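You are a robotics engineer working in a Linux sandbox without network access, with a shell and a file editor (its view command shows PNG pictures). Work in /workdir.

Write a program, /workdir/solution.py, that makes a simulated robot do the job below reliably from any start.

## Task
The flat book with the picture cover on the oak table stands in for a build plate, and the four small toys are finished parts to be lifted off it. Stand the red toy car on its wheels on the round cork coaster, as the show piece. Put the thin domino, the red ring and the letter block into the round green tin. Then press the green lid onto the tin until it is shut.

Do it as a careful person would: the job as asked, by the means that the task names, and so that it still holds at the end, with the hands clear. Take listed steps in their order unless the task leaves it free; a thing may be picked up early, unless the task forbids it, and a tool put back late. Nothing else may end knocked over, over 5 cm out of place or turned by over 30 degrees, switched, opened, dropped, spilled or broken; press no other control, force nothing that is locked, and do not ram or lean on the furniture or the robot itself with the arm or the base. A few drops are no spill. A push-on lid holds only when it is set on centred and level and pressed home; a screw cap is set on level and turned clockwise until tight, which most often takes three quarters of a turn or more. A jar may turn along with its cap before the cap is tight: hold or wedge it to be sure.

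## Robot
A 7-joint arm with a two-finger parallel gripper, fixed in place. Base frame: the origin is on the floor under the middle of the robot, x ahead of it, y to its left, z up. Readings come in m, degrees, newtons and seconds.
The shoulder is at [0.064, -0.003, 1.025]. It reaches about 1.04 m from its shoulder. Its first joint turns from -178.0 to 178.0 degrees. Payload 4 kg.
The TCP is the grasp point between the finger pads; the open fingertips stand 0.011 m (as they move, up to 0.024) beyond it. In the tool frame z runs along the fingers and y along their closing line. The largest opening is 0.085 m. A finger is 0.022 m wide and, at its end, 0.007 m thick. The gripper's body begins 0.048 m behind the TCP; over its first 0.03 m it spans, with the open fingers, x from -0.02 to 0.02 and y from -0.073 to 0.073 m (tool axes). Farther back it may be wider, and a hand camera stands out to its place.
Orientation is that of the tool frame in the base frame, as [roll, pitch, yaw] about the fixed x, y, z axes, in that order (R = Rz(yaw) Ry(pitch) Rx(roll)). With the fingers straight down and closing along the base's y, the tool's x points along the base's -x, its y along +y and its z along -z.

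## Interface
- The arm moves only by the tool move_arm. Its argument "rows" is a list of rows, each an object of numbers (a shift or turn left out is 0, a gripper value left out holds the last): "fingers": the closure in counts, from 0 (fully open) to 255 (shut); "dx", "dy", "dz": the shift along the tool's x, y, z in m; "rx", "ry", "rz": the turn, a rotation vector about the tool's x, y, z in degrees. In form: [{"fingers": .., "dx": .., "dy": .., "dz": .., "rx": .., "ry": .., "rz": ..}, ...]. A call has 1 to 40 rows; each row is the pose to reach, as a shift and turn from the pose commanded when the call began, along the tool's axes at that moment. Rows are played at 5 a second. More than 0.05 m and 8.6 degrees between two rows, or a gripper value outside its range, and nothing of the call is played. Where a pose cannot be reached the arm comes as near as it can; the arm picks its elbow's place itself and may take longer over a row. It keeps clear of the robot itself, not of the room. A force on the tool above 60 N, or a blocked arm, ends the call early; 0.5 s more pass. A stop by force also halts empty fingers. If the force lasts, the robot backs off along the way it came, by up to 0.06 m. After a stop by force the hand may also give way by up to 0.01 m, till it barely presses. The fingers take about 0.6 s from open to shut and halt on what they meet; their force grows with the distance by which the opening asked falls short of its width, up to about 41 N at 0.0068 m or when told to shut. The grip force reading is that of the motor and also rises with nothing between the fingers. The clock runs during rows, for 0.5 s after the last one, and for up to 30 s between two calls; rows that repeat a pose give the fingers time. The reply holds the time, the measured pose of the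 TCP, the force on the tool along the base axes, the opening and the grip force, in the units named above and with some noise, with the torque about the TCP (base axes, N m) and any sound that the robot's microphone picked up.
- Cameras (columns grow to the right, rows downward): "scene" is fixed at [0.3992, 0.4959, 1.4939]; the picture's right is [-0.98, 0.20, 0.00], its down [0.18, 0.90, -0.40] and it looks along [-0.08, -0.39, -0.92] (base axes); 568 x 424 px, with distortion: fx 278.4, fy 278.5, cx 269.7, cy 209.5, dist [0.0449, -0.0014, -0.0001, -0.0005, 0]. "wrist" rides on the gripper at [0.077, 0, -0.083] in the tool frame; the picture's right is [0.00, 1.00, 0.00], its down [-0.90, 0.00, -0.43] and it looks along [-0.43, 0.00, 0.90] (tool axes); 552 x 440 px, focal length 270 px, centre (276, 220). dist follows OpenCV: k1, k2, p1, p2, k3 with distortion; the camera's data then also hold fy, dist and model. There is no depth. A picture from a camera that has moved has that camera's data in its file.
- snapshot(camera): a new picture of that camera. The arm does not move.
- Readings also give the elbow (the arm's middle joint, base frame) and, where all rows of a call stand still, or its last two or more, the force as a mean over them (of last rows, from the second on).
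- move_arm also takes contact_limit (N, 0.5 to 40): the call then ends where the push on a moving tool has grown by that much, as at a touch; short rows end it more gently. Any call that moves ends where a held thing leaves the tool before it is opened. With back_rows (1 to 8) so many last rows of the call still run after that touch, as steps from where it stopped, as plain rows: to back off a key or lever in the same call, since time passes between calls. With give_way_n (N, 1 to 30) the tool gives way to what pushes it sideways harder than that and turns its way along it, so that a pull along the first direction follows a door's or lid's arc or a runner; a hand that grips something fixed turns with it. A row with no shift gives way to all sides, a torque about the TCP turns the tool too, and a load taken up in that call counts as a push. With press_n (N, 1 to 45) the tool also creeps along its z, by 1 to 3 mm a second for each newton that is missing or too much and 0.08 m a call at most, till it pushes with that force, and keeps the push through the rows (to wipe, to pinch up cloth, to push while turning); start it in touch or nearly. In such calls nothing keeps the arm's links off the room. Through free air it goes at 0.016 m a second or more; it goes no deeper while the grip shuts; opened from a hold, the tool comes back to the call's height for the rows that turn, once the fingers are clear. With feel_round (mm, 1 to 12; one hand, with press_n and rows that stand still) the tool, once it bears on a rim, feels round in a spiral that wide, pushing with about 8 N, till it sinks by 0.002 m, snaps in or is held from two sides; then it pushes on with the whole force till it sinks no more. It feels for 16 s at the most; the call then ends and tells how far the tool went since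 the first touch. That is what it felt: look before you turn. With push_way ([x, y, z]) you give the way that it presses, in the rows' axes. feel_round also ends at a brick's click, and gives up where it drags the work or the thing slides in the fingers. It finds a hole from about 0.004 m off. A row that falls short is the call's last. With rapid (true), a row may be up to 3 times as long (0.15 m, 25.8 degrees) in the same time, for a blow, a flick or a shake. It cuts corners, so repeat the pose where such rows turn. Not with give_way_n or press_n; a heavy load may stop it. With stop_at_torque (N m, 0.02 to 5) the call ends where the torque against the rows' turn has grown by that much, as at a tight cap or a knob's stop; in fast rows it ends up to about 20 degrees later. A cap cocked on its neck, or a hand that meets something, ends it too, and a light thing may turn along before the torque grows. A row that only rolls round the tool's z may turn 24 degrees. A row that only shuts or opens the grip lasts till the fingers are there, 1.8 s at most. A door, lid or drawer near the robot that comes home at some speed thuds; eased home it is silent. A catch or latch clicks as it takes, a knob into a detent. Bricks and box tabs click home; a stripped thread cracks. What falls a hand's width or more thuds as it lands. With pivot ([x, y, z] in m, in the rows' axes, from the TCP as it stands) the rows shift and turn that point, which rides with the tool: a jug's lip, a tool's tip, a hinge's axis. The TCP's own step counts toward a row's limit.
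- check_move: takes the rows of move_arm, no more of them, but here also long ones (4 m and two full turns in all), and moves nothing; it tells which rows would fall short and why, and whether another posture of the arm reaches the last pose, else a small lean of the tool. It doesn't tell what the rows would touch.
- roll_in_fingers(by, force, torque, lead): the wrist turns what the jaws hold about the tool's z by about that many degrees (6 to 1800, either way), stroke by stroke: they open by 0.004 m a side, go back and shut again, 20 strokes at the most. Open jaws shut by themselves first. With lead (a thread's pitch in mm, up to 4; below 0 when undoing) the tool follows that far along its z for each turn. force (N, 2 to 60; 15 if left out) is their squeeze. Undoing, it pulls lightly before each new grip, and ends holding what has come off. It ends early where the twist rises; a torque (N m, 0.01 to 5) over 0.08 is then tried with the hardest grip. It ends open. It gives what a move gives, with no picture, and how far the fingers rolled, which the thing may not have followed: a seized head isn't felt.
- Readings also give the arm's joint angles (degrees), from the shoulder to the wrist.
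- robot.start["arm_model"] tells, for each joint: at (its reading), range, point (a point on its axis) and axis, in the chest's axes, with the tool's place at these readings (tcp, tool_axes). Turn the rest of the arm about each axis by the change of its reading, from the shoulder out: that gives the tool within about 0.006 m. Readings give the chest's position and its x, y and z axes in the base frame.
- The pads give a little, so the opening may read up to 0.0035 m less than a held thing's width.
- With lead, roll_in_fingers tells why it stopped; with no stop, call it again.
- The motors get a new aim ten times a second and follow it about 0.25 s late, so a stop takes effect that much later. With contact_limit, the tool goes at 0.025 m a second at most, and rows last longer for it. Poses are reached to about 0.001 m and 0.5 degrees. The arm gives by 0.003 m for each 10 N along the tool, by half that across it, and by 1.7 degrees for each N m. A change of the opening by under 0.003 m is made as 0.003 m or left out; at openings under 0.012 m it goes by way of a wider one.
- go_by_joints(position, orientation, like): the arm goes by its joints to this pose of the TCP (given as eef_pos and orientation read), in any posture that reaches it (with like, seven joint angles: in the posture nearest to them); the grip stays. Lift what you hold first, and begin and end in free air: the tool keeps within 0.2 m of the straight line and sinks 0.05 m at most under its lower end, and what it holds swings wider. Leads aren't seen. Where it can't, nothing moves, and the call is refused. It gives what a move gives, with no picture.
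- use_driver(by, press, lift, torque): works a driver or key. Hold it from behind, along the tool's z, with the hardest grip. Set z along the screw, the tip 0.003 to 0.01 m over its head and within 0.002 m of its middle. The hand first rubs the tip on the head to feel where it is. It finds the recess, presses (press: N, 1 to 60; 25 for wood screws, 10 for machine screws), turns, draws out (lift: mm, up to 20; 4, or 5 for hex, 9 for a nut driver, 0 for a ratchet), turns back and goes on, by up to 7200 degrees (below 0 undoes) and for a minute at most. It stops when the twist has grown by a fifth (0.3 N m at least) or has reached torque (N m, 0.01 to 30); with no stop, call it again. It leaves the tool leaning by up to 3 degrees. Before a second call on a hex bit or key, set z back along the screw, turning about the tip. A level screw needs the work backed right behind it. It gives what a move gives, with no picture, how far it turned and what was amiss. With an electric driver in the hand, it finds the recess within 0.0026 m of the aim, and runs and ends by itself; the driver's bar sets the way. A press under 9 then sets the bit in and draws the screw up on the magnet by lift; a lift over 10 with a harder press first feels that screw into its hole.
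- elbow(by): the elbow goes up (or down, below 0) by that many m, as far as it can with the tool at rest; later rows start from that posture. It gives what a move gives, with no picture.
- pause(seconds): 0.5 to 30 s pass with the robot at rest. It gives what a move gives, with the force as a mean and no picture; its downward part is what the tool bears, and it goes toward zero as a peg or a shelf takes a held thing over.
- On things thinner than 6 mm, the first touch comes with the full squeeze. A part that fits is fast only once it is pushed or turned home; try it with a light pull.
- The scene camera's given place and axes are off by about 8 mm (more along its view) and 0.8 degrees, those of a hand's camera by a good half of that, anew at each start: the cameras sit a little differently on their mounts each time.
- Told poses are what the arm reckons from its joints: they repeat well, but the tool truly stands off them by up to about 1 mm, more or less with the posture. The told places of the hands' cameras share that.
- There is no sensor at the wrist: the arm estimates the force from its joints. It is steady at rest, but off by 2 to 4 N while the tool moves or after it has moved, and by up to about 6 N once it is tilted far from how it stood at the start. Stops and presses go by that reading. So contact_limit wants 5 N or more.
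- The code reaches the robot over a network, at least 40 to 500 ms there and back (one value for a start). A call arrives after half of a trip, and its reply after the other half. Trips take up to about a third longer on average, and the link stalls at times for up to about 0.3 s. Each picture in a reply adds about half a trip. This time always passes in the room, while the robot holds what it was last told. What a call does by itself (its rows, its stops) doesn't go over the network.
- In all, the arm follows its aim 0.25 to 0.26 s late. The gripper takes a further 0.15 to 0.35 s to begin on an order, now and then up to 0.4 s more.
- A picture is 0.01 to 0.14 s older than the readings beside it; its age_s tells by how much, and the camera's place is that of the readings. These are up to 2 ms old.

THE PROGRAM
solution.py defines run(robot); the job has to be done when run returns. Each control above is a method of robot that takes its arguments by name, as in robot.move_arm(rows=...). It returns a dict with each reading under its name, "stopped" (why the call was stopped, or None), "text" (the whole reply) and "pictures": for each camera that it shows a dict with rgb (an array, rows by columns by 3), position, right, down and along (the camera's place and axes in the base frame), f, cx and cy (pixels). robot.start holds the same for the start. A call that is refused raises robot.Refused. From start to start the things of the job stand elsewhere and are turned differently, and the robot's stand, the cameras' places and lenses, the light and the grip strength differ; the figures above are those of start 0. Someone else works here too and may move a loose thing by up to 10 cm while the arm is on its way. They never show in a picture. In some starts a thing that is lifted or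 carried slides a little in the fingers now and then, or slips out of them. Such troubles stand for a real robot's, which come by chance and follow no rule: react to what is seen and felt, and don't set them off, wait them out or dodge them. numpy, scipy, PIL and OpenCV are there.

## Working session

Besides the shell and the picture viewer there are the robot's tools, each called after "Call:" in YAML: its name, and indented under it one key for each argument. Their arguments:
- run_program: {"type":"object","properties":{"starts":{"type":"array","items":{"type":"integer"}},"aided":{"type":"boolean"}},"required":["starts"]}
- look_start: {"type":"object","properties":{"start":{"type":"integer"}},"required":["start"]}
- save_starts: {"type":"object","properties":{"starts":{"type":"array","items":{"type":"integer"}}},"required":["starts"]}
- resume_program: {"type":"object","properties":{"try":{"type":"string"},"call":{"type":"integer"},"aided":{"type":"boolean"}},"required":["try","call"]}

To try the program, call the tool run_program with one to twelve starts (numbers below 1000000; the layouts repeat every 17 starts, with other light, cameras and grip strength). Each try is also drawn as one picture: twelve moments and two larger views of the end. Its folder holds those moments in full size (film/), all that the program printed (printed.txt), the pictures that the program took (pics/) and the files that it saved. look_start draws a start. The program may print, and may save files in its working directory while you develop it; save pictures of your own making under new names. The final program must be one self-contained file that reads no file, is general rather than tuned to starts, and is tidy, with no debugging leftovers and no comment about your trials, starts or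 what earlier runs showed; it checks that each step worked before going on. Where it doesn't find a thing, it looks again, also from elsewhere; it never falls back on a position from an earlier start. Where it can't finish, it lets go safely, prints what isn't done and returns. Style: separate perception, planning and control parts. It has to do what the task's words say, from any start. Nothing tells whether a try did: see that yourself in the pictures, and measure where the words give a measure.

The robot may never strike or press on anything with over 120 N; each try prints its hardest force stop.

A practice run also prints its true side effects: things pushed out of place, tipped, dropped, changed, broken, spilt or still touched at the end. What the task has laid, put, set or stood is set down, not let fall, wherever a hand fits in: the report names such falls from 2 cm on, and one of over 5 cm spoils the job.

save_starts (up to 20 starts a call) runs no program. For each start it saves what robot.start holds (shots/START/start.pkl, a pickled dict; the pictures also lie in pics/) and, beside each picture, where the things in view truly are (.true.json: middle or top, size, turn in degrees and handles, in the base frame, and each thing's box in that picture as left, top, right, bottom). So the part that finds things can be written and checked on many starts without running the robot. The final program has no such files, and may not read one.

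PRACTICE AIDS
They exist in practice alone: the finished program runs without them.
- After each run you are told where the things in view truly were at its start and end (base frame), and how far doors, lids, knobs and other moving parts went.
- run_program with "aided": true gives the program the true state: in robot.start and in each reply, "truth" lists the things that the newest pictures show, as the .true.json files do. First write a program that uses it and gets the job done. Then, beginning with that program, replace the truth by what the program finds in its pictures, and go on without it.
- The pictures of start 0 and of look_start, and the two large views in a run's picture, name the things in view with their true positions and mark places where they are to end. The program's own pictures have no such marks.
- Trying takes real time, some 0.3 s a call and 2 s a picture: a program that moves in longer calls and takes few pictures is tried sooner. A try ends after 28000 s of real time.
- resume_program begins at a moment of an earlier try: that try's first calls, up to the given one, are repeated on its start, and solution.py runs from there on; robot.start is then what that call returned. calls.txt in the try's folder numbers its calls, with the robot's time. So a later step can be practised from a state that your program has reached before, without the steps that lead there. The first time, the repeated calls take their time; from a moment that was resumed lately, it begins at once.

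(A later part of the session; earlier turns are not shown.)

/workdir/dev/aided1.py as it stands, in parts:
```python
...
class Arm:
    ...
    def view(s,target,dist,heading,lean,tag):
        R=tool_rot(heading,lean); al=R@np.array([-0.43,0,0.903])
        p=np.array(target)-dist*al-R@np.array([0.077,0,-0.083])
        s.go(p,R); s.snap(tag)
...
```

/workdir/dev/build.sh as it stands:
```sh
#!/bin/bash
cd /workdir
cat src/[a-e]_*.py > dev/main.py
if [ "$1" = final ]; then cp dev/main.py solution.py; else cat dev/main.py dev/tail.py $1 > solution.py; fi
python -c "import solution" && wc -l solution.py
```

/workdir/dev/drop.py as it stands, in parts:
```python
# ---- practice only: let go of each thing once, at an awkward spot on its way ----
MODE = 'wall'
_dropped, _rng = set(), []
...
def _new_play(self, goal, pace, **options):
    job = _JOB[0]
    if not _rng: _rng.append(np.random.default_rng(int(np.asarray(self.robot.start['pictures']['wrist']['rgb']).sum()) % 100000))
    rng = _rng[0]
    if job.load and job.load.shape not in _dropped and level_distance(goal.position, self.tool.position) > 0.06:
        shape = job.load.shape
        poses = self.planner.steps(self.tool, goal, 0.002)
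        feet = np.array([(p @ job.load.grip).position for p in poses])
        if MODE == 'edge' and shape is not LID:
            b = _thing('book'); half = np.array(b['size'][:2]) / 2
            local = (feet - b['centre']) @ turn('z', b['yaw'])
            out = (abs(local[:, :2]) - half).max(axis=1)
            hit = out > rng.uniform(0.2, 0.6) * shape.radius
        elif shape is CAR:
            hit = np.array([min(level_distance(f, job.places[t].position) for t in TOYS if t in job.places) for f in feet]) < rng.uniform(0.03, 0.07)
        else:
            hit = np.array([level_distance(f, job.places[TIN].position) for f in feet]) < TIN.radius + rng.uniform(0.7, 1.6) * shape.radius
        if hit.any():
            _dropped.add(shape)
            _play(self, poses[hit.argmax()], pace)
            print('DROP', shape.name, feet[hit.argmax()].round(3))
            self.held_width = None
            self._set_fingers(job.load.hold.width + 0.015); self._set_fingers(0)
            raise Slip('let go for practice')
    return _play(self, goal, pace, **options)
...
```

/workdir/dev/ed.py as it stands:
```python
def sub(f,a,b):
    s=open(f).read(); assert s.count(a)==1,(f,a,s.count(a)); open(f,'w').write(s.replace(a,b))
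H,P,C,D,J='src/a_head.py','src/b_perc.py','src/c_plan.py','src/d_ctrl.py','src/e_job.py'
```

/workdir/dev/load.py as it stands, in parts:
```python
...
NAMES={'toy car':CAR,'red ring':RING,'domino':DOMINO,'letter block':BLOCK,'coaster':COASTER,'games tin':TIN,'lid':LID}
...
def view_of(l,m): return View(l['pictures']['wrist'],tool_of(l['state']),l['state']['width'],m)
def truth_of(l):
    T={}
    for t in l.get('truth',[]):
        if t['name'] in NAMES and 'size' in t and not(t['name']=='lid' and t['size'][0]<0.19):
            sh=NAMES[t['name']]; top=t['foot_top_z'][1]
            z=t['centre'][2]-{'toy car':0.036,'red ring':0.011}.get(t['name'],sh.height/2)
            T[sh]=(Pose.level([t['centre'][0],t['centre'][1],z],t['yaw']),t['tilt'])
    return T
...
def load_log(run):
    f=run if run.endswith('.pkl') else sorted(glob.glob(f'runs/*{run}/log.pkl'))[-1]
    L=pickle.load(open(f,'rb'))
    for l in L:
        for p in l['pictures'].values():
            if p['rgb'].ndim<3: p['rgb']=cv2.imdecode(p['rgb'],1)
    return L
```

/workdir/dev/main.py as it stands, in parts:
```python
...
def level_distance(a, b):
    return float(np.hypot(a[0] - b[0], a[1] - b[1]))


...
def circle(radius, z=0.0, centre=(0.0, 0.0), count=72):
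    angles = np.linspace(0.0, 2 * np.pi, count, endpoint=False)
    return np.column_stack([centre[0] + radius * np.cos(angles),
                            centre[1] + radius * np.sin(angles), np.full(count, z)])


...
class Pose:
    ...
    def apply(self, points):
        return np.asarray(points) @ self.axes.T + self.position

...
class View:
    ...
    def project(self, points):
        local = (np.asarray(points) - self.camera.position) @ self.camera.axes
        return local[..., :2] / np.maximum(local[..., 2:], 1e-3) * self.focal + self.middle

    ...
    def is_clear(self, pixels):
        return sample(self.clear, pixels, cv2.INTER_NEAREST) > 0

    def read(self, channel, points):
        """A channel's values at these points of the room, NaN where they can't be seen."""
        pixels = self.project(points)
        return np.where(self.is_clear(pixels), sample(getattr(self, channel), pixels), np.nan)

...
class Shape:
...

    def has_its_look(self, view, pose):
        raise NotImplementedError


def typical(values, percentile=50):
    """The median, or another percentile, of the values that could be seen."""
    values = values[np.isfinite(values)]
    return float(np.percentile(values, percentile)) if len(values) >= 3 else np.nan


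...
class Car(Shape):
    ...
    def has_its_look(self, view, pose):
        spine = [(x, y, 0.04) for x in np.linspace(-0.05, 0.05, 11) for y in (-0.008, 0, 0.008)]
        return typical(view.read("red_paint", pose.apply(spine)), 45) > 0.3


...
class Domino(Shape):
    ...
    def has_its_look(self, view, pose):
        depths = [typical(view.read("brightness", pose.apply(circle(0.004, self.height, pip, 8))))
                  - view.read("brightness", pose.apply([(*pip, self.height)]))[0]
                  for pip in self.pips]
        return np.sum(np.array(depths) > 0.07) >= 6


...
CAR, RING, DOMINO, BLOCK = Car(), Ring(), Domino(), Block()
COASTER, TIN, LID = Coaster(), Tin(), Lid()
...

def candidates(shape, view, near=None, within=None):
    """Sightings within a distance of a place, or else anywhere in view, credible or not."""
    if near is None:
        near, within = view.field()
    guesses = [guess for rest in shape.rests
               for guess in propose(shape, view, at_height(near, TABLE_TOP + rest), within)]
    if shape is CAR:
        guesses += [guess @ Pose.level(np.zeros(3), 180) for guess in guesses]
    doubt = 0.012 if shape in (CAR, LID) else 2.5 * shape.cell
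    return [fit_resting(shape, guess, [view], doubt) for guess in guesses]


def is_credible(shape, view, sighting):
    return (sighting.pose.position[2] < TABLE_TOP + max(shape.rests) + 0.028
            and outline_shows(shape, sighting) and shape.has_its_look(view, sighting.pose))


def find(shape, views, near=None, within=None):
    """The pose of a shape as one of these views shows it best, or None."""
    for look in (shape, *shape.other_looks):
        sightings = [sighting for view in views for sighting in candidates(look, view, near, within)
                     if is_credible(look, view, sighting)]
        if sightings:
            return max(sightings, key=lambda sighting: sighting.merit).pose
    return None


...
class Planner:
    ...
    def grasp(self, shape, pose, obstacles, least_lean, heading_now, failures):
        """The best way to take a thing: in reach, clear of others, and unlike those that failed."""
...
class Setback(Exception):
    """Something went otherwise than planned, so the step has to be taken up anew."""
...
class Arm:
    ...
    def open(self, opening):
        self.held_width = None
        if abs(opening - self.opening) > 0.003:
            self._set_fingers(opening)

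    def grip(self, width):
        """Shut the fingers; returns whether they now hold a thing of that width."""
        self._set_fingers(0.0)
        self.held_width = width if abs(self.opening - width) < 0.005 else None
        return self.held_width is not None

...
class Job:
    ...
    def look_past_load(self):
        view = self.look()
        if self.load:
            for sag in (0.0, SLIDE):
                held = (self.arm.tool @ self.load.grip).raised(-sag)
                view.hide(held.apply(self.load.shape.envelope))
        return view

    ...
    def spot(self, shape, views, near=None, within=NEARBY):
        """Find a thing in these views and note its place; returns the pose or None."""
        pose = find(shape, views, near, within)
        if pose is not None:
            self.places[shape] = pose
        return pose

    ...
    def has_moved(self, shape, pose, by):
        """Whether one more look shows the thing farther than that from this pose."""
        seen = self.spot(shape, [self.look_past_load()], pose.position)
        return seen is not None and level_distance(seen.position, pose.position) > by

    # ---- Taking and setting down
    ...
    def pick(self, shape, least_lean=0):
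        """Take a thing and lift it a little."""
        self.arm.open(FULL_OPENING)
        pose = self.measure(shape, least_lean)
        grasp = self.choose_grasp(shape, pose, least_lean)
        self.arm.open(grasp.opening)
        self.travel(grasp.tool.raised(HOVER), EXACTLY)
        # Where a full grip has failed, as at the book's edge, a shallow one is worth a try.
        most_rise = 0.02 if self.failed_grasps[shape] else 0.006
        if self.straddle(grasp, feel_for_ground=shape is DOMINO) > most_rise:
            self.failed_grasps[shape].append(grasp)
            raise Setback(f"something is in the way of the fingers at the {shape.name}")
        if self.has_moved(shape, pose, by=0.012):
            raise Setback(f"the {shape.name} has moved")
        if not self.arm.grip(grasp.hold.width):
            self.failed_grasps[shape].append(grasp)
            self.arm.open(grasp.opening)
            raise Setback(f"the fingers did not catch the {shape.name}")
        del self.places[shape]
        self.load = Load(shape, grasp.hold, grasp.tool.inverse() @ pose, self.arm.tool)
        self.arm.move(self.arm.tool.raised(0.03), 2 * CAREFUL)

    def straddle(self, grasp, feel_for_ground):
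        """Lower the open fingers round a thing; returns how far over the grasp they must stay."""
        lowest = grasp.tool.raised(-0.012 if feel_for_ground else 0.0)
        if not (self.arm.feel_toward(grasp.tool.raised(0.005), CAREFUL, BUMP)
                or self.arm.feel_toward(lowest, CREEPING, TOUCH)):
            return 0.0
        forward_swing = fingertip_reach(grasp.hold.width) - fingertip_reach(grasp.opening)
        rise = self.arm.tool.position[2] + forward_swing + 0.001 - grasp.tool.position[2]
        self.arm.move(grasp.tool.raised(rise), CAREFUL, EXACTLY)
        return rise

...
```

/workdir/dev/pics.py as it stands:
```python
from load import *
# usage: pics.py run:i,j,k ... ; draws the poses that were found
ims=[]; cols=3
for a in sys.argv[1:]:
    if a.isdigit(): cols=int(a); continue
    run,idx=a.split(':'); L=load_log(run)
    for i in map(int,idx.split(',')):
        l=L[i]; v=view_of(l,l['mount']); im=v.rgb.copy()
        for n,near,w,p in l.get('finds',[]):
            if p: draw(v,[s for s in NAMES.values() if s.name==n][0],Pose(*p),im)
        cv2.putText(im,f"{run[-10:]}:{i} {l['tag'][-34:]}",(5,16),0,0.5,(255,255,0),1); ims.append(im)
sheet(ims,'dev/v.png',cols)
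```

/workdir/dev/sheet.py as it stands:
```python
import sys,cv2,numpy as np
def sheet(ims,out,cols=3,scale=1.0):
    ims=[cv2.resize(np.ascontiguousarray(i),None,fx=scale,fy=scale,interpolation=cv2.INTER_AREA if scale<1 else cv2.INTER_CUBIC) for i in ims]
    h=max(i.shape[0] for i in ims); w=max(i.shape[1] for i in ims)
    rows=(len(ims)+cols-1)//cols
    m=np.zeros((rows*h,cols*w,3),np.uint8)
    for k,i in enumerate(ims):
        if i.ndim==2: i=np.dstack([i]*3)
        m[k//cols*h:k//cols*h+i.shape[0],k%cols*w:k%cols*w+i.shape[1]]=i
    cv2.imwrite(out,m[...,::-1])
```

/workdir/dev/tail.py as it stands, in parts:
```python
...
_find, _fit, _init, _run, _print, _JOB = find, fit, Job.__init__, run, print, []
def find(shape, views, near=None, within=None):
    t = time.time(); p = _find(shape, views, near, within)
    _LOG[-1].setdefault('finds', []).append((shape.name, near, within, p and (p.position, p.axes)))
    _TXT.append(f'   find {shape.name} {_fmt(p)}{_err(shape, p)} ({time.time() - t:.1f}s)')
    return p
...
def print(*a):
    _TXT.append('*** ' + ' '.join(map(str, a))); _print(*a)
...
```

Call:
run_program:
  starts: [60,61,64,66]
  aided: true

```text
start 60: the program ran to its end; ended at 446 s after 239 calls; force stops 0; side effects: none; picture: runs/028_start60/film.png
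truly, at the start (base frame, m): toy car middle [0.43, 0.225, 0.811], turned 90.0 degrees; coaster middle [0.549, 0.539, 0.763], turned -168.0 degrees; red ring middle [0.525, 0.31, 0.786], turned 90.0 degrees; games tin middle [0.424, -0.117, 0.802], turned -120.0 degrees; letter block middle [0.525, 0.19, 0.792], turned 90.0 degrees; domino middle [0.43, 0.335, 0.779], turned 90.0 degrees; teaspoon middle [0.69, -0.14, 0.767], turned 170.0 degrees; mug middle [0.7, -0.26, 0.807], turned -120.0 degrees
truly, at the end (base frame, m): toy car middle [0.549, 0.541, 0.802], turned 79.0 degrees; coaster middle [0.549, 0.539, 0.763], turned -168.0 degrees; games tin middle [0.425, -0.117, 0.802], turned -120.0 degrees; book middle [0.48, 0.26, 0.767], turned 90.0 degrees; lid middle [0.425, -0.117, 0.848], turned 65.0 degrees; teaspoon middle [0.69, -0.14, 0.767], turned 170.0 degrees
truly, parts that move: rear axle of the toy car turns from 0 (shut) to 360 (open) degrees: -0 at the start, -0 to 9.1 on the way, 9.1 at the end; front axle of the toy car turns from 0 (shut) to 360 (open) degrees: -0 at the start, -0 to 8.9 on the way, 8.9 at the end; remote power key slides from 0 (shut) to 2 (open) mm: -0 at the start, -0 to -0 on the way, -0 at the end; remote louder key slides from 0 (shut) to 2 (open) mm: -0 at the start, -0 to -0 on the way, -0 at the end; right table drawer slides from 0 (shut) to 330 (open) mm: 0 at the start, 0 to 0 on the way, 0 at the end; left table drawer slides from 0 (shut) to 330 (open) mm: 0 at the start, 0 to 0 on the way, 0 at the end; remote channel key slides from 0 (shut) to 2 (open) mm: -0 at the start, -0 to -0 on the way, -0 at the end; remote quieter key slides from 0 (shut) to 2 (open) mm: -0 at the start, -0 to -0 on the way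, -0 at the end
DROP domino [0.457 0.001 0.867]
Setback: let go for practice.
DROP red ring [0.429 0.012 0.868]
Setback: let go for practice.
DROP letter block [ 0.461 -0.004  0.866]
Setback: let go for practice.
DROP lid [0.626 0.005 0.864]
Setback: let go for practice.
Done: the car stands on the coaster, and the toys are in the shut tin.

start 61: the program ran to its end; ended at 452 s after 284 calls; force stops 0; side effects: none; picture: runs/028_start61/film.png
truly, at the start (base frame, m): toy car middle [0.38, 0.225, 0.811], turned 90.0 degrees; coaster middle [0.461, 0.71, 0.763], turned 156.0 degrees; red ring middle [0.475, 0.31, 0.786], turned 90.0 degrees; games tin middle [0.434, 0.025, 0.802], turned 1.0 degrees; letter block middle [0.475, 0.19, 0.792], turned 90.0 degrees; domino middle [0.38, 0.335, 0.779], turned 90.0 degrees; teaspoon middle [0.64, -0.14, 0.767], turned 170.0 degrees; rear axle of the toy car middle [0.38, 0.189, 0.791], turned to -0.0 degrees (shut 0.0, open 360.0); lid middle [0.67, 0.06, 0.777], turned 90.0 degrees; mug middle [0.65, -0.26, 0.807], turned -120.0 degrees; front axle of the toy car middle [0.38, 0.261, 0.791], turned to -0.0 degrees (shut 0.0, open 360.0); book middle [0.43, 0.26, 0.767], turned 90.0 degrees
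truly, at the end (base frame, m): toy car middle [0.461, 0.71, 0.802], turned 73.0 degrees; coaster middle [0.461, 0.71, 0.763], turned 156.0 degrees; games tin middle [0.437, 0.02, 0.802], turned 2.0 degrees; lid middle [0.437, 0.02, 0.848], turned 89.0 degrees; book middle [0.43, 0.26, 0.767], turned 90.0 degrees; teaspoon middle [0.64, -0.14, 0.767], turned 170.0 degrees
truly, parts that move: rear axle of the toy car turns from 0 (shut) to 360 (open) degrees: -0 at the start, -9.2 to 0.6 on the way, -9.1 at the end; front axle of the toy car turns from 0 (shut) to 360 (open) degrees: -0 at the start, -0 to 9.1 on the way, 9.1 at the end; kettle lid turns from 0 (shut) to 82 (open) degrees: -0 at the start, -0 to -0 on the way, -0 at the end; remote power key slides from 0 (shut) to 2 (open) mm: -0 at the start, -0 to -0 on the way, -0 at the end; remote louder key slides from 0 (shut) to 2 (open) mm: -0 at the start, -0 to -0 on the way, -0 at the end; remote channel key slides from 0 (shut) to 2 (open) mm: -0 at the start, -0 to -0 on the way, -0 at the end; right table drawer slides from 0 (shut) to 330 (open) mm: 0 at the start, 0 to 0 on the way, 0 at the end; left table drawer slides from 0 (shut) to 330 (open) mm: 0 at the start, 0 to 0 on the way, 0 at the end
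Setback: the thing slipped out of the fingers.
DROP domino [0.442 0.146 0.867]
Setback: let go for practice.
Setback: the domino has moved.
DROP red ring [0.442 0.166 0.867]
Setback: let go for practice.
DROP letter block [0.456 0.15  0.864]
Setback: let go for practice.
DROP lid [0.633 0.054 0.865]
Setback: let go for practice.
Done: the car stands on the coaster, and the toys are in the shut tin.

start 64: the program ran to its end; ended at 320 s after 182 calls; force stops 0; side effects: none; picture: runs/028_start64/film.png
truly, at the start (base frame, m): toy car middle [0.38, 0.225, 0.811], turned 90.0 degrees; coaster middle [0.455, 0.659, 0.763], turned 29.0 degrees; red ring middle [0.475, 0.31, 0.786], turned 90.0 degrees; games tin middle [0.453, 0.018, 0.802], turned 2.0 degrees; letter block middle [0.475, 0.19, 0.792], turned 90.0 degrees; domino middle [0.38, 0.335, 0.779], turned 90.0 degrees; front axle of the toy car middle [0.38, 0.261, 0.791], turned to -0.0 degrees (shut 0.0, open 360.0); rear axle of the toy car middle [0.38, 0.189, 0.791], turned to -0.0 degrees (shut 0.0, open 360.0); book middle [0.43, 0.26, 0.767], turned 90.0 degrees
truly, at the end (base frame, m): toy car middle [0.455, 0.66, 0.802], turned 79.0 degrees; coaster middle [0.455, 0.659, 0.763], turned 29.0 degrees; red ring middle [0.475, 0.31, 0.786], turned 90.0 degrees; games tin middle [0.453, 0.018, 0.802], turned 2.0 degrees; letter block middle [0.475, 0.19, 0.792], turned 90.0 degrees; domino middle [0.429, 0.214, 0.779], turned 58.0 degrees; lid middle [0.67, 0.06, 0.777], turned 90.0 degrees; book middle [0.43, 0.26, 0.767], turned 90.0 degrees; teaspoon middle [0.64, -0.14, 0.767], turned 170.0 degrees
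truly, parts that move: front axle of the toy car turns from 0 (shut) to 360 (open) degrees: -0 at the start, -0 to 9.2 on the way, 8.8 at the end; rear axle of the toy car turns from 0 (shut) to 360 (open) degrees: -0 at the start, -2.8 to 1.9 on the way, -2.2 at the end; remote power key slides from 0 (shut) to 2 (open) mm: -0 at the start, -0 to -0 on the way, -0 at the end; remote louder key slides from 0 (shut) to 2 (open) mm: -0 at the start, -0 to -0 on the way, -0 at the end; remote channel key slides from 0 (shut) to 2 (open) mm: -0 at the start, -0 to -0 on the way, -0 at the end; remote mute key slides from 0 (shut) to 2 (open) mm: -0 at the start, -0 to -0 on the way, -0 at the end; remote quieter key slides from 0 (shut) to 2 (open) mm: -0 at the start, -0 to -0 on the way, -0 at the end
DROP toy car [0.388 0.277 0.826]
Setback: let go for practice.
Setback: the thing slipped out of the fingers.
Setback: the domino has moved.
Setback: the domino has moved.
Setback: the domino has moved.
Setback: the domino has moved.
Setback: the domino has moved.
Not done: putting the domino into the tin; putting the red ring into the tin; putting the letter block into the tin; shutting the tin.
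The domino slipped from the fingers and lies where it fell.

start 66: the program ran to its end; ended at 604 s after 360 calls; force stops 0; side effects: none; picture: runs/028_start66/film.png
truly, at the start (base frame, m): toy car middle [0.43, 0.275, 0.811], turned 90.0 degrees; coaster middle [0.499, 0.69, 0.763], turned 121.0 degrees; red ring middle [0.525, 0.36, 0.786], turned 90.0 degrees; games tin middle [0.427, -0.013, 0.802], turned 4.0 degrees; letter block middle [0.525, 0.24, 0.792], turned 90.0 degrees; domino middle [0.43, 0.385, 0.779], turned 90.0 degrees; rear axle of the toy car middle [0.43, 0.239, 0.791], turned to -0.0 degrees (shut 0.0, open 360.0); front axle of the toy car middle [0.43, 0.311, 0.791], turned to -0.0 degrees (shut 0.0, open 360.0); book middle [0.48, 0.31, 0.767], turned 90.0 degrees
truly, at the end (base frame, m): toy car middle [0.497, 0.688, 0.802], turned 71.0 degrees; coaster middle [0.499, 0.69, 0.763], turned 121.0 degrees; games tin middle [0.428, -0.013, 0.802], turned 4.0 degrees; lid middle [0.428, -0.013, 0.848], turned 75.0 degrees; book middle [0.48, 0.31, 0.767], turned 90.0 degrees; teaspoon middle [0.69, -0.09, 0.767], turned 170.0 degrees
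truly, parts that move: rear axle of the toy car turns from 0 (shut) to 360 (open) degrees: -0 at the start, -12.4 to -0 on the way, -12.4 at the end; front axle of the toy car turns from 0 (shut) to 360 (open) degrees: -0 at the start, -5.7 to 0.5 on the way, -5.7 at the end; kettle lid turns from 0 (shut) to 82 (open) degrees: -0 at the start, -0 to -0 on the way, -0 at the end; remote power key slides from 0 (shut) to 2 (open) mm: -0 at the start, -0 to -0 on the way, -0 at the end; right table drawer slides from 0 (shut) to 330 (open) mm: 0 at the start, 0 to 0 on the way, 0 at the end; left table drawer slides from 0 (shut) to 330 (open) mm: 0 at the start, 0 to 0 on the way, 0 at the end; remote channel key slides from 0 (shut) to 2 (open) mm: -0 at the start, -0 to -0 on the way, -0 at the end; remote louder key slides from 0 (shut) to 2 (open) mm: -0 at the start, -0 to -0 on the way, -0 at the end
DROP toy car [0.436 0.341 0.825]
Setback: let go for practice.
DROP domino [0.461 0.108 0.867]
Setback: let go for practice.
Setback: the domino has moved.
DROP red ring [0.448 0.127 0.868]
Setback: let go for practice.
DROP letter block [0.467 0.103 0.866]
Setback: let go for practice.
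Setback: the letter block has moved.
Setback: the letter block has moved.
Setback: the letter block has moved.
Setback: the letter block has moved.
DROP lid [0.649 0.081 0.864]
Setback: let go for practice.
Done: the car stands on the coaster, and the toys are in the shut tin.
```

```bash
cd /workdir && for s in 61 64 66; do echo == $s; grep -B12 'has moved' runs/028_start$s/log.txt | grep 'fit2\|has_moved\|find' | cut -c1-150; done; grep -h -A1 'pick:.*has_moved' runs/022*/log.txt | grep find | awk '{ if ($0 ~ /None/) print $2,$3,"None"; else {sub(/.*err/,""); print}}' | sort | awk -F'[][,]' '/None/{n++; next} {d=sqrt($2*$2+$3*$3); if (d>5) print d, $4} END {print n" None of "NR}'
```

```text
== 61
   find domino [0.443, 0.1465, 0.7733] yaw 43.1 tilt 0.0 err [0.0, 0.5, -1.7] tyaw 43.0 ttilt 0 (0.6s)
   find domino [0.4427, 0.147, 0.7744] yaw 42.8 tilt 0.0 err [-0.3, 1.0, -0.6] tyaw 43.0 ttilt 0 (0.3s)
   fit2 domino [0.4428, 0.1465, 0.7734] yaw 43.0 tilt 0.0  err [-0.2, 0.5, -1.6] tyaw 43.0 ttilt 0
PIC 24 stow:domino>pick:domino>has_moved:domino
   find domino [0.443, 0.1611, 0.7714] yaw -46.2 tilt 0.0 err [-0.0, 15.1, -3.6] tyaw 43.0 ttilt 0 (0.3s)
== 64
   find domino [0.4283, 0.2133, 0.7754] yaw 58.2 tilt 0.0 err [-0.7, -0.7, 0.4] tyaw 58.0 ttilt 0 (0.3s)
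   fit2 domino [0.4281, 0.2133, 0.7751] yaw 58.0 tilt 0.0  err [-0.9, -0.7, 0.1] tyaw 58.0 ttilt 0
PIC 25 stow:domino>pick:domino>has_moved:domino
   find domino [0.4389, 0.2351, 0.7723] yaw -122.5 tilt 0.0 err [9.9, 21.1, -2.7] tyaw 58.0 ttilt 0 (0.3s)
   find domino [0.4285, 0.2134, 0.7755] yaw 58.1 tilt 0.0 err [-0.5, -0.6, 0.5] tyaw 58.0 ttilt 0 (0.3s)
   fit2 domino [0.4282, 0.2133, 0.775] yaw 57.9 tilt 0.0  err [-0.8, -0.7, -0.0] tyaw 58.0 ttilt 0
PIC 30 stow:domino>pick:domino>has_moved:domino
   find domino [0.4393, 0.2347, 0.7731] yaw -122.1 tilt 0.0 err [10.3, 20.7, -1.9] tyaw 58.0 ttilt 0 (0.3s)
   find domino [0.4286, 0.2135, 0.7753] yaw 58.3 tilt 0.0 err [-0.4, -0.5, 0.3] tyaw 58.0 ttilt 0 (0.3s)
   fit2 domino [0.4282, 0.2135, 0.7749] yaw 58.1 tilt 0.0  err [-0.8, -0.5, -0.1] tyaw 58.0 ttilt 0
PIC 35 stow:domino>pick:domino>has_moved:domino
   find domino [0.4384, 0.2353, 0.7722] yaw -122.1 tilt 0.0 err [9.4, 21.3, -2.8] tyaw 58.0 ttilt 0 (0.3s)
   find domino [0.4284, 0.2134, 0.7757] yaw 57.6 tilt 0.0 err [-0.6, -0.6, 0.7] tyaw 58.0 ttilt 0 (0.3s)
   fit2 domino [0.4282, 0.2134, 0.7754] yaw 57.5 tilt 0.0  err [-0.8, -0.6, 0.4] tyaw 58.0 ttilt 0
PIC 40 stow:domino>pick:domino>has_moved:domino
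   find domino [0.4387, 0.2353, 0.7723] yaw -121.7 tilt 0.0 err [9.7, 21.3, -2.7] tyaw 58.0 ttilt 0 (0.3s)
   find domino [0.4287, 0.213, 0.7759] yaw 58.1 tilt 0.0 err [-0.3, -1.0, 0.9] tyaw 58.0 ttilt 0 (0.3s)
   fit2 domino [0.4281, 0.2133, 0.7748] yaw 58.0 tilt 0.0  err [-0.9, -0.7, -0.2] tyaw 58.0 ttilt 0
PIC 45 stow:domino>pick:domino>has_moved:domino
   find domino [0.4387, 0.2353, 0.7725] yaw -121.9 tilt 0.0 err [9.7, 21.3, -2.5] tyaw 58.0 ttilt 0 (0.3s)
== 66
   find domino [0.4603, 0.1085, 0.7614] yaw 26.7 tilt 0.0 err [0.3, 1.5, 1.4] tyaw 26.0 ttilt 0 (0.3s)
   fit2 domino [0.4596, 0.1073, 0.7594] yaw 26.5 tilt 0.0  err [-0.4, 0.3, -0.6] tyaw 26.0 ttilt 0
PIC 24 stow:domino>pick:domino>has_moved:domino
   find domino [0.5208, 0.1152, 0.7606] yaw 26.5 tilt 0.0 err [-0.2, 1.2, 0.6] tyaw 26.0 ttilt 0 (0.3s)
   find letter block [0.4687, 0.1093, 0.781] yaw 28.8 tilt 0.0 err [-1.3, -1.7, 21.0] tyaw 118.0 ttilt 0 (0.3s)
   find letter block [0.4691, 0.111, 0.7592] yaw 28.6 tilt 0.0 err [-0.9, -0.0, -0.8] tyaw 118.0 ttilt 0 (0.1s)
   fit2 letter block [0.469, 0.111, 0.7591] yaw 28.6 tilt 0.0  err [-1.0, -0.0, -0.9] tyaw 118.0 ttilt 0
PIC 49 stow:block>pick:block>has_moved:block
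   find letter block [0.4869, 0.126, 0.7735] yaw 28.7 tilt 0.0 err [16.9, 15.0, 13.5] tyaw 118.0 ttilt 0 (0.2s)
   find letter block [0.4685, 0.1092, 0.7814] yaw 28.8 tilt 0.0 err [-1.5, -1.8, 21.4] tyaw 118.0 ttilt 0 (0.3s)
   find letter block [0.4688, 0.1108, 0.7593] yaw 28.6 tilt 0.0 err [-1.2, -0.2, -0.7] tyaw 118.0 ttilt 0 (0.1s)
   fit2 letter block [0.4689, 0.1109, 0.7595] yaw 28.6 tilt 0.0  err [-1.1, -0.1, -0.5] tyaw 118.0 ttilt 0
PIC 55 stow:block>pick:block>has_moved:block
   find letter block [0.4867, 0.126, 0.7737] yaw 28.4 tilt 0.0 err [16.7, 15.0, 13.7] tyaw 118.0 ttilt 0 (0.2s)
   find letter block [0.4689, 0.1114, 0.7594] yaw 28.7 tilt 0.0 err [-1.1, 0.4, -0.6] tyaw 118.0 ttilt 0 (0.1s)
   fit2 letter block [0.4688, 0.1112, 0.759] yaw 28.6 tilt 0.0  err [-1.2, 0.2, -1.0] tyaw 118.0 ttilt 0
PIC 61 stow:block>pick:block>has_moved:block
   find letter block [0.487, 0.1262, 0.7737] yaw 28.6 tilt 0.0 err [17.0, 15.2, 13.7] tyaw 118.0 ttilt 0 (0.2s)
   find letter block [0.4683, 0.1093, 0.7813] yaw 28.5 tilt 0.0 err [-1.7, -1.7, 21.3] tyaw 118.0 ttilt 0 (0.2s)
   find letter block [0.4688, 0.111, 0.7591] yaw 28.5 tilt 0.0 err [-1.2, 0.0, -0.9] tyaw 118.0 ttilt 0 (0.1s)
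   fit2 letter block [0.4687, 0.111, 0.759] yaw 28.6 tilt 0.0  err [-1.3, 0.0, -1.0] tyaw 118.0 ttilt 0
PIC 67 stow:block>pick:block>has_moved:block
   find letter block [0.4864, 0.126, 0.7732] yaw 28.2 tilt 0.0 err [16.4, 15.0, 13.2] tyaw 118.0 ttilt 0 (0.2s)
1 None of 66
```

```bash
cd /workdir && python dev/pics.py 4 028_start61:24 028_start64:25 028_start66:49,47
```

```text
(no output)
```

View /workdir/dev/v.png

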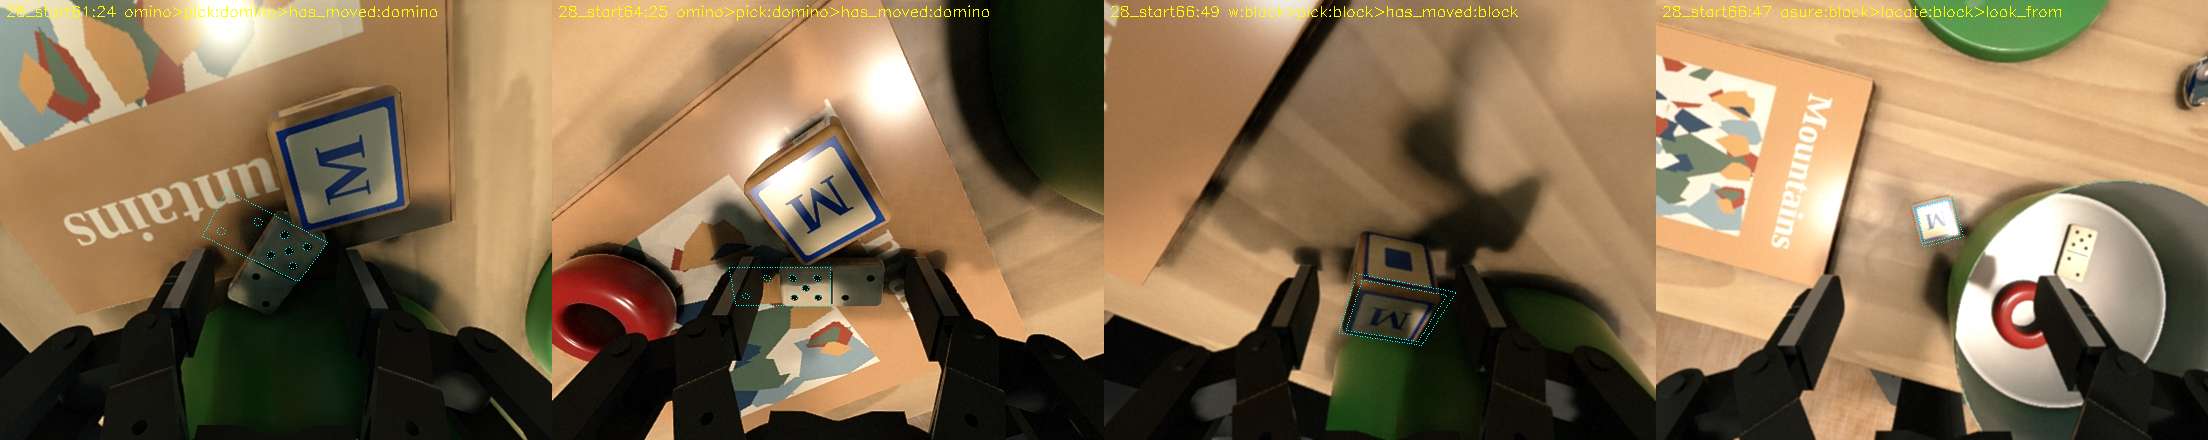

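```bash
cd /workdir && python - <<'E'
import sys; sys.path.insert(0,'dev')
from ed import *
sub(P,"def candidates(shape, view, near=None, within=None):","def candidates(shape, view, near=None, within=None, last_seen=None):")
sub(P,"""    doubt = 0.012 if shape in (CAR, LID)""","""    if last_seen is not None and view.is_clear(view.project([last_seen.position])).all():
        guesses.append(last_seen)
    doubt = 0.012 if shape in (CAR, LID)""")
sub(P,"def find(shape, views, near=None, within=None):","def find(shape, views, near=None, within=None, last_seen=None):")
sub(P,"""        sightings = [sighting for view in views for sighting in candidates(look, view, near, within)
                     if is_credible(look, view, sighting)]""","""        sightings = [sighting for view in views
                     for sighting in candidates(look, view, near, within, last_seen)
                     if is_credible(look, view, sighting)]""")
sub(J,"pose = find(shape, views, near, within)","pose = find(shape, views, near, within, self.places.get(shape))")
s=open(J).read()
a=s.index("        # Where a full grip has failed"); b=s.index("        del self.places[shape]")
s=s[:a]+'''        try:
            self.take_hold(shape, pose, grasp)
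        except Setback:
            self.failed_grasps[shape].append(grasp)
            raise
'''+s[b:]
a=s.index("    def straddle(self")
s=s[:a]+'''    def take_hold(self, shape, pose, grasp):
        """Come down on a thing, see that it is still there, and shut the fingers on it."""
        # Where a full grip has failed, as at the book's edge, a shallow one is worth a try.
        most_rise = 0.02 if self.failed_grasps[shape] else 0.006
        if self.straddle(grasp, feel_for_ground=shape is DOMINO) > most_rise:
            raise Setback(f"something is in the way of the fingers at the {shape.name}")
        if self.has_moved(shape, pose, by=0.012):
            raise Setback(f"the {shape.name} has moved")
        if not self.arm.grip(grasp.hold.width):
            self.arm.open(grasp.opening)
            raise Setback(f"the fingers did not catch the {shape.name}")

'''+s[a:]
open(J,'w').write(s)
sub('dev/tail.py',"def find(shape, views, near=None, within=None):","def find(shape, views, near=None, within=None, last_seen=None):")
sub('dev/tail.py',"_find(shape, views, near, within)","_find(shape, views, near, within, last_seen)")
E
cat > dev/t21.py <<'E'
from load import *
from multiprocessing import Pool
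def work(f):
    L=load_log(f); last={}; out=[]
    for i,l in enumerate(L):
        T=truth_of(l)
        for n,near,w,p in l.get('finds',[]):
            sh=[s for s in NAMES.values() if s.name==n][0]
            if 'has_moved' in l['tag'] and 'pick' in l['tag'] and sh in last and sh in T:
                v=view_of(l,l['mount']); q=find(sh,[v],near,w,last[sh])
                c=candidates(sh,v,near,w,last[sh])[-1]
                e=lambda P:None if P is None else round(1000*level_distance(P.position,T[sh][0].position))
                out.append((f[5:-8],i,n,e(p and Pose(*p)),e(q),'hint',e(c.pose),round(c.support,2),bool(sh.has_its_look(v,c.pose))))
            if p: last[sh]=Pose(*p)
    return out
if __name__=='__main__':
    R=sum(Pool(2).map(work,sorted(glob.glob('runs/02[258]_*/log.pkl'))),[])
    print(len(R))
    for r in R:
        if r[3] is None or r[4] is None or r[3]>5 or r[4]>5 or not r[8]: print(*r)
E
python dev/t21.py
```

```text
129
022_start45 14 domino 1 1 hint 73 0.2 False
022_start48 14 domino None None hint 93 0.19 False
025_start53 28 domino None 2 hint 2 0.8 True
025_start53 39 red ring None None hint 3 0.48 True
025_start55 20 domino None 0 hint 0 0.61 True
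025_start55 33 red ring None None hint 1 0.54 True
025_start58 20 domino None None hint 2 0.53 False
028_start60 39 letter block 1 1 hint 4 0.6 False
028_start61 24 domino 15 1 hint 1 0.9 True
028_start61 29 domino None 1 hint 1 0.84 True
028_start64 25 domino 23 23 hint 1 0.71 True
028_start64 30 domino 23 23 hint 1 0.71 True
028_start64 35 domino 23 23 hint 1 0.62 True
028_start64 40 domino 23 23 hint 1 0.62 True
028_start64 45 domino 23 23 hint 1 0.69 True
028_start66 24 domino 1 1 hint 64 0.34 False
028_start66 49 letter block 23 1 hint 1 0.96 True
028_start66 55 letter block 22 1 hint 1 0.99 True
028_start66 61 letter block 23 1 hint 1 0.98 True
028_start66 67 letter block 22 1 hint 1 0.97 True
```

```bash
cd /workdir && cat > dev/t22.py <<'E'
from load import *
from multiprocessing import Pool
def feat(v,p):
    H=[p.apply([(s*x,y,0.008) for x in np.linspace(0.004,0.02,5) for y in np.linspace(-0.008,0.008,5)]) for s in (-1,1)]
    return [round(abs(typical(v.read(c,H[0]))-typical(v.read(c,H[1]))),2) for c in ('redness','blueness')]
def work(f):
    L=load_log(f); out=[]
    for i,l in enumerate(L):
        T=truth_of(l)
        for n,near,w,p in l.get('finds',[]):
            if n=='domino' and p and DOMINO in T and 'survey' not in l['tag']:
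                v=view_of(l,l['mount']); p=Pose(*p)
                out.append((level_distance(p.position,T[DOMINO][0].position)<0.008,*feat(v,p),f[5:-8],i))
    return out
if __name__=='__main__':
    R=sum(Pool(2).map(work,sorted(glob.glob('runs/02[2-8]_*/log.pkl'))),[])
    print(len(R),np.nanpercentile([r[1:3] for r in R if r[0]],[50,90,98,100],axis=0))
    for r in R:
        if not r[0] or r[1]>0.07 or r[2]>0.12: print(*r)
E
python dev/t22.py
```

```text
254 [[0.03  0.06 ]
 [0.07  0.165]
 [0.091 0.211]
 [0.12  0.27 ]]
True 0.06 0.15 022_start34 12
True 0.07 0.18 022_start34 16
True 0.03 0.13 022_start38 12
True 0.06 0.13 022_start39 12
True 0.1 0.16 022_start40 24
True 0.09 0.12 022_start40 25
True 0.06 0.13 022_start42 12
True 0.06 0.14 022_start45 12
True 0.11 0.27 022_start50 22
True 0.12 0.19 023_start51 26
True 0.1 0.26 023_start51 28
True 0.07 0.18 024_start53 22
True 0.0 0.16 024_start53 24
True 0.07 0.14 024_start53 26
True 0.09 0.17 024_start53 28
True 0.09 0.18 024_start53 30
True 0.03 0.17 024_start53 32
True 0.07 0.18 024_start53 34
True 0.01 0.19 024_start53 36
True 0.02 0.17 024_start53 40
True 0.08 0.17 024_start53 42
True 0.07 0.18 024_start53 44
True 0.03 0.17 024_start53 46
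True 0.02 0.15 024_start53 48
True 0.09 0.17 024_start53 50
True 0.08 0.12 024_start55 36
True 0.03 0.13 024_start55 37
True 0.03 0.13 024_start55 41
True 0.05 0.13 024_start55 43
True 0.08 0.17 024_start58 16
True 0.05 0.13 024_start58 27
True 0.06 0.15 024_start63 21
True 0.07 0.13 024_start63 26
True 0.09 0.21 025_start53 18
True 0.09 0.19 025_start53 20
True 0.08 0.22 025_start53 22
True 0.07 0.22 025_start53 24
True 0.09 0.18 025_start53 26
True 0.07 0.16 025_start55 18
True 0.05 0.17 025_start63 12
False 0.06 0.07 025_start63 22
False 0.06 0.06 025_start63 24
True 0.08 0.15 025_start63 27
True 0.08 0.16 027_start63 0
True 0.06 0.14 027_start63 2
True 0.07 0.15 027_start63 4
True 0.06 0.14 027_start63 6
True 0.1 0.09 027_start63 13
True 0.04 0.17 028_start60 12
True 0.06 0.14 028_start61 23
False 0.39 0.61 028_start61 24
False 0.22 0.5 028_start64 25
False 0.22 0.54 028_start64 30
True 0.08 0.15 028_start64 31
False 0.22 0.54 028_start64 35
False 0.23 0.56 028_start64 40
False 0.22 0.54 028_start64 45
True 0.08 0.14 028_start64 46
True 0.08 0.22 028_start66 20
True 0.06 0.15 028_start66 22
True 0.08 0.17 028_start66 25
True 0.07 0.15 028_start66 27
```

```bash
cd /workdir && python - <<'E'
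import sys; sys.path.insert(0,'dev')
from ed import *
sub(P,"""    def has_its_look(self, view, pose):
        depths = [""","""    def has_its_look(self, view, pose):
        \"\"\"Its pips are dark, and its two halves are of one hue.\"\"\"
        depths = [""")
sub(P,"""        return np.sum(np.array(depths) > 0.07) >= 6
""","""        hues = [typical(view.read("blueness", pose.apply(circle(0.0075, self.height, (x, 0), 24))))
                for x in (-0.012, 0.012)]
        return np.sum(np.array(depths) > 0.07) >= 6 and abs(hues[0] - hues[1]) < 0.38
""")
sub(J,'''        """Whether one more look shows the thing farther than that from this pose."""
        seen = self.spot(shape, [self.look_past_load()], pose.position)
        return seen is not None and level_distance(seen.position, pose.position) > by
''','''        """Whether one more look shows the thing not at this pose, but farther than that from it."""
        views = [self.look_past_load()]
        seen = self.spot(shape, views, pose.position, by) or self.spot(shape, views, pose.position)
        return seen is not None and level_distance(seen.position, pose.position) > by
''')
E
python dev/t21.py; sed -i 's/^H=.*//; s/    H=\[p.apply.*/    H=[p.apply(circle(0.0075,0.008,(x,0),24)) for x in (-0.012,0.012)]/; s/if not r\[0\] or r\[1\]>0.07 or r\[2\]>0.12/if not r[0] or r[2]>0.25/' dev/t22.py; python dev/t22.py
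```

```text
129
022_start45 14 domino 1 1 hint 73 0.2 False
022_start48 14 domino None None hint 93 0.19 False
025_start53 28 domino None 2 hint 2 0.8 True
025_start53 39 red ring None None hint 3 0.48 True
025_start55 20 domino None 0 hint 0 0.61 True
025_start55 33 red ring None None hint 1 0.54 True
025_start58 20 domino None None hint 2 0.53 False
028_start60 39 letter block 1 1 hint 4 0.6 False
028_start61 24 domino 15 1 hint 1 0.9 True
028_start61 29 domino None 1 hint 1 0.84 True
028_start64 25 domino 23 1 hint 1 0.71 True
028_start64 30 domino 23 1 hint 1 0.71 True
028_start64 35 domino 23 1 hint 1 0.62 True
028_start64 40 domino 23 1 hint 1 0.62 True
028_start64 45 domino 23 1 hint 1 0.69 True
028_start66 24 domino 1 1 hint 64 0.34 False
028_start66 49 letter block 23 1 hint 1 0.96 True
028_start66 55 letter block 22 1 hint 1 0.99 True
028_start66 61 letter block 23 1 hint 1 0.98 True
028_start66 67 letter block 22 1 hint 1 0.97 True
254 [[0.03  0.06 ]
 [0.07  0.15 ]
 [0.1   0.202]
 [0.11  0.28 ]]
True 0.11 0.28 022_start50 22
False 0.06 0.07 025_start63 22
False 0.06 0.06 025_start63 24
False 0.41 0.69 028_start61 24
False 0.23 0.55 028_start64 25
False 0.22 0.54 028_start64 30
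False 0.22 0.55 028_start64 35
False 0.22 0.54 028_start64 40
False 0.22 0.54 028_start64 45
```

```bash
cd /workdir && python - <<'E'
s=open('dev/drop.py').read()
s=s.replace("MODE = 'wall'","MODE = 'any'").replace("        if MODE == 'edge' and","""        if MODE == 'any':
            ok = np.array([level_distance(f, job.places[TIN].position) for f in feet]) > TIN.radius + (0.5 if shape is LID else 0.8) * shape.radius
            hit = np.zeros(len(feet), bool)
            if ok.any(): hit[rng.choice(np.nonzero(ok)[0])] = True
        elif MODE == 'edge' and""")
open('dev/drop.py','w').write(s)
E
dev/build.sh dev/drop.py
```

```text
1608 solution.py
```

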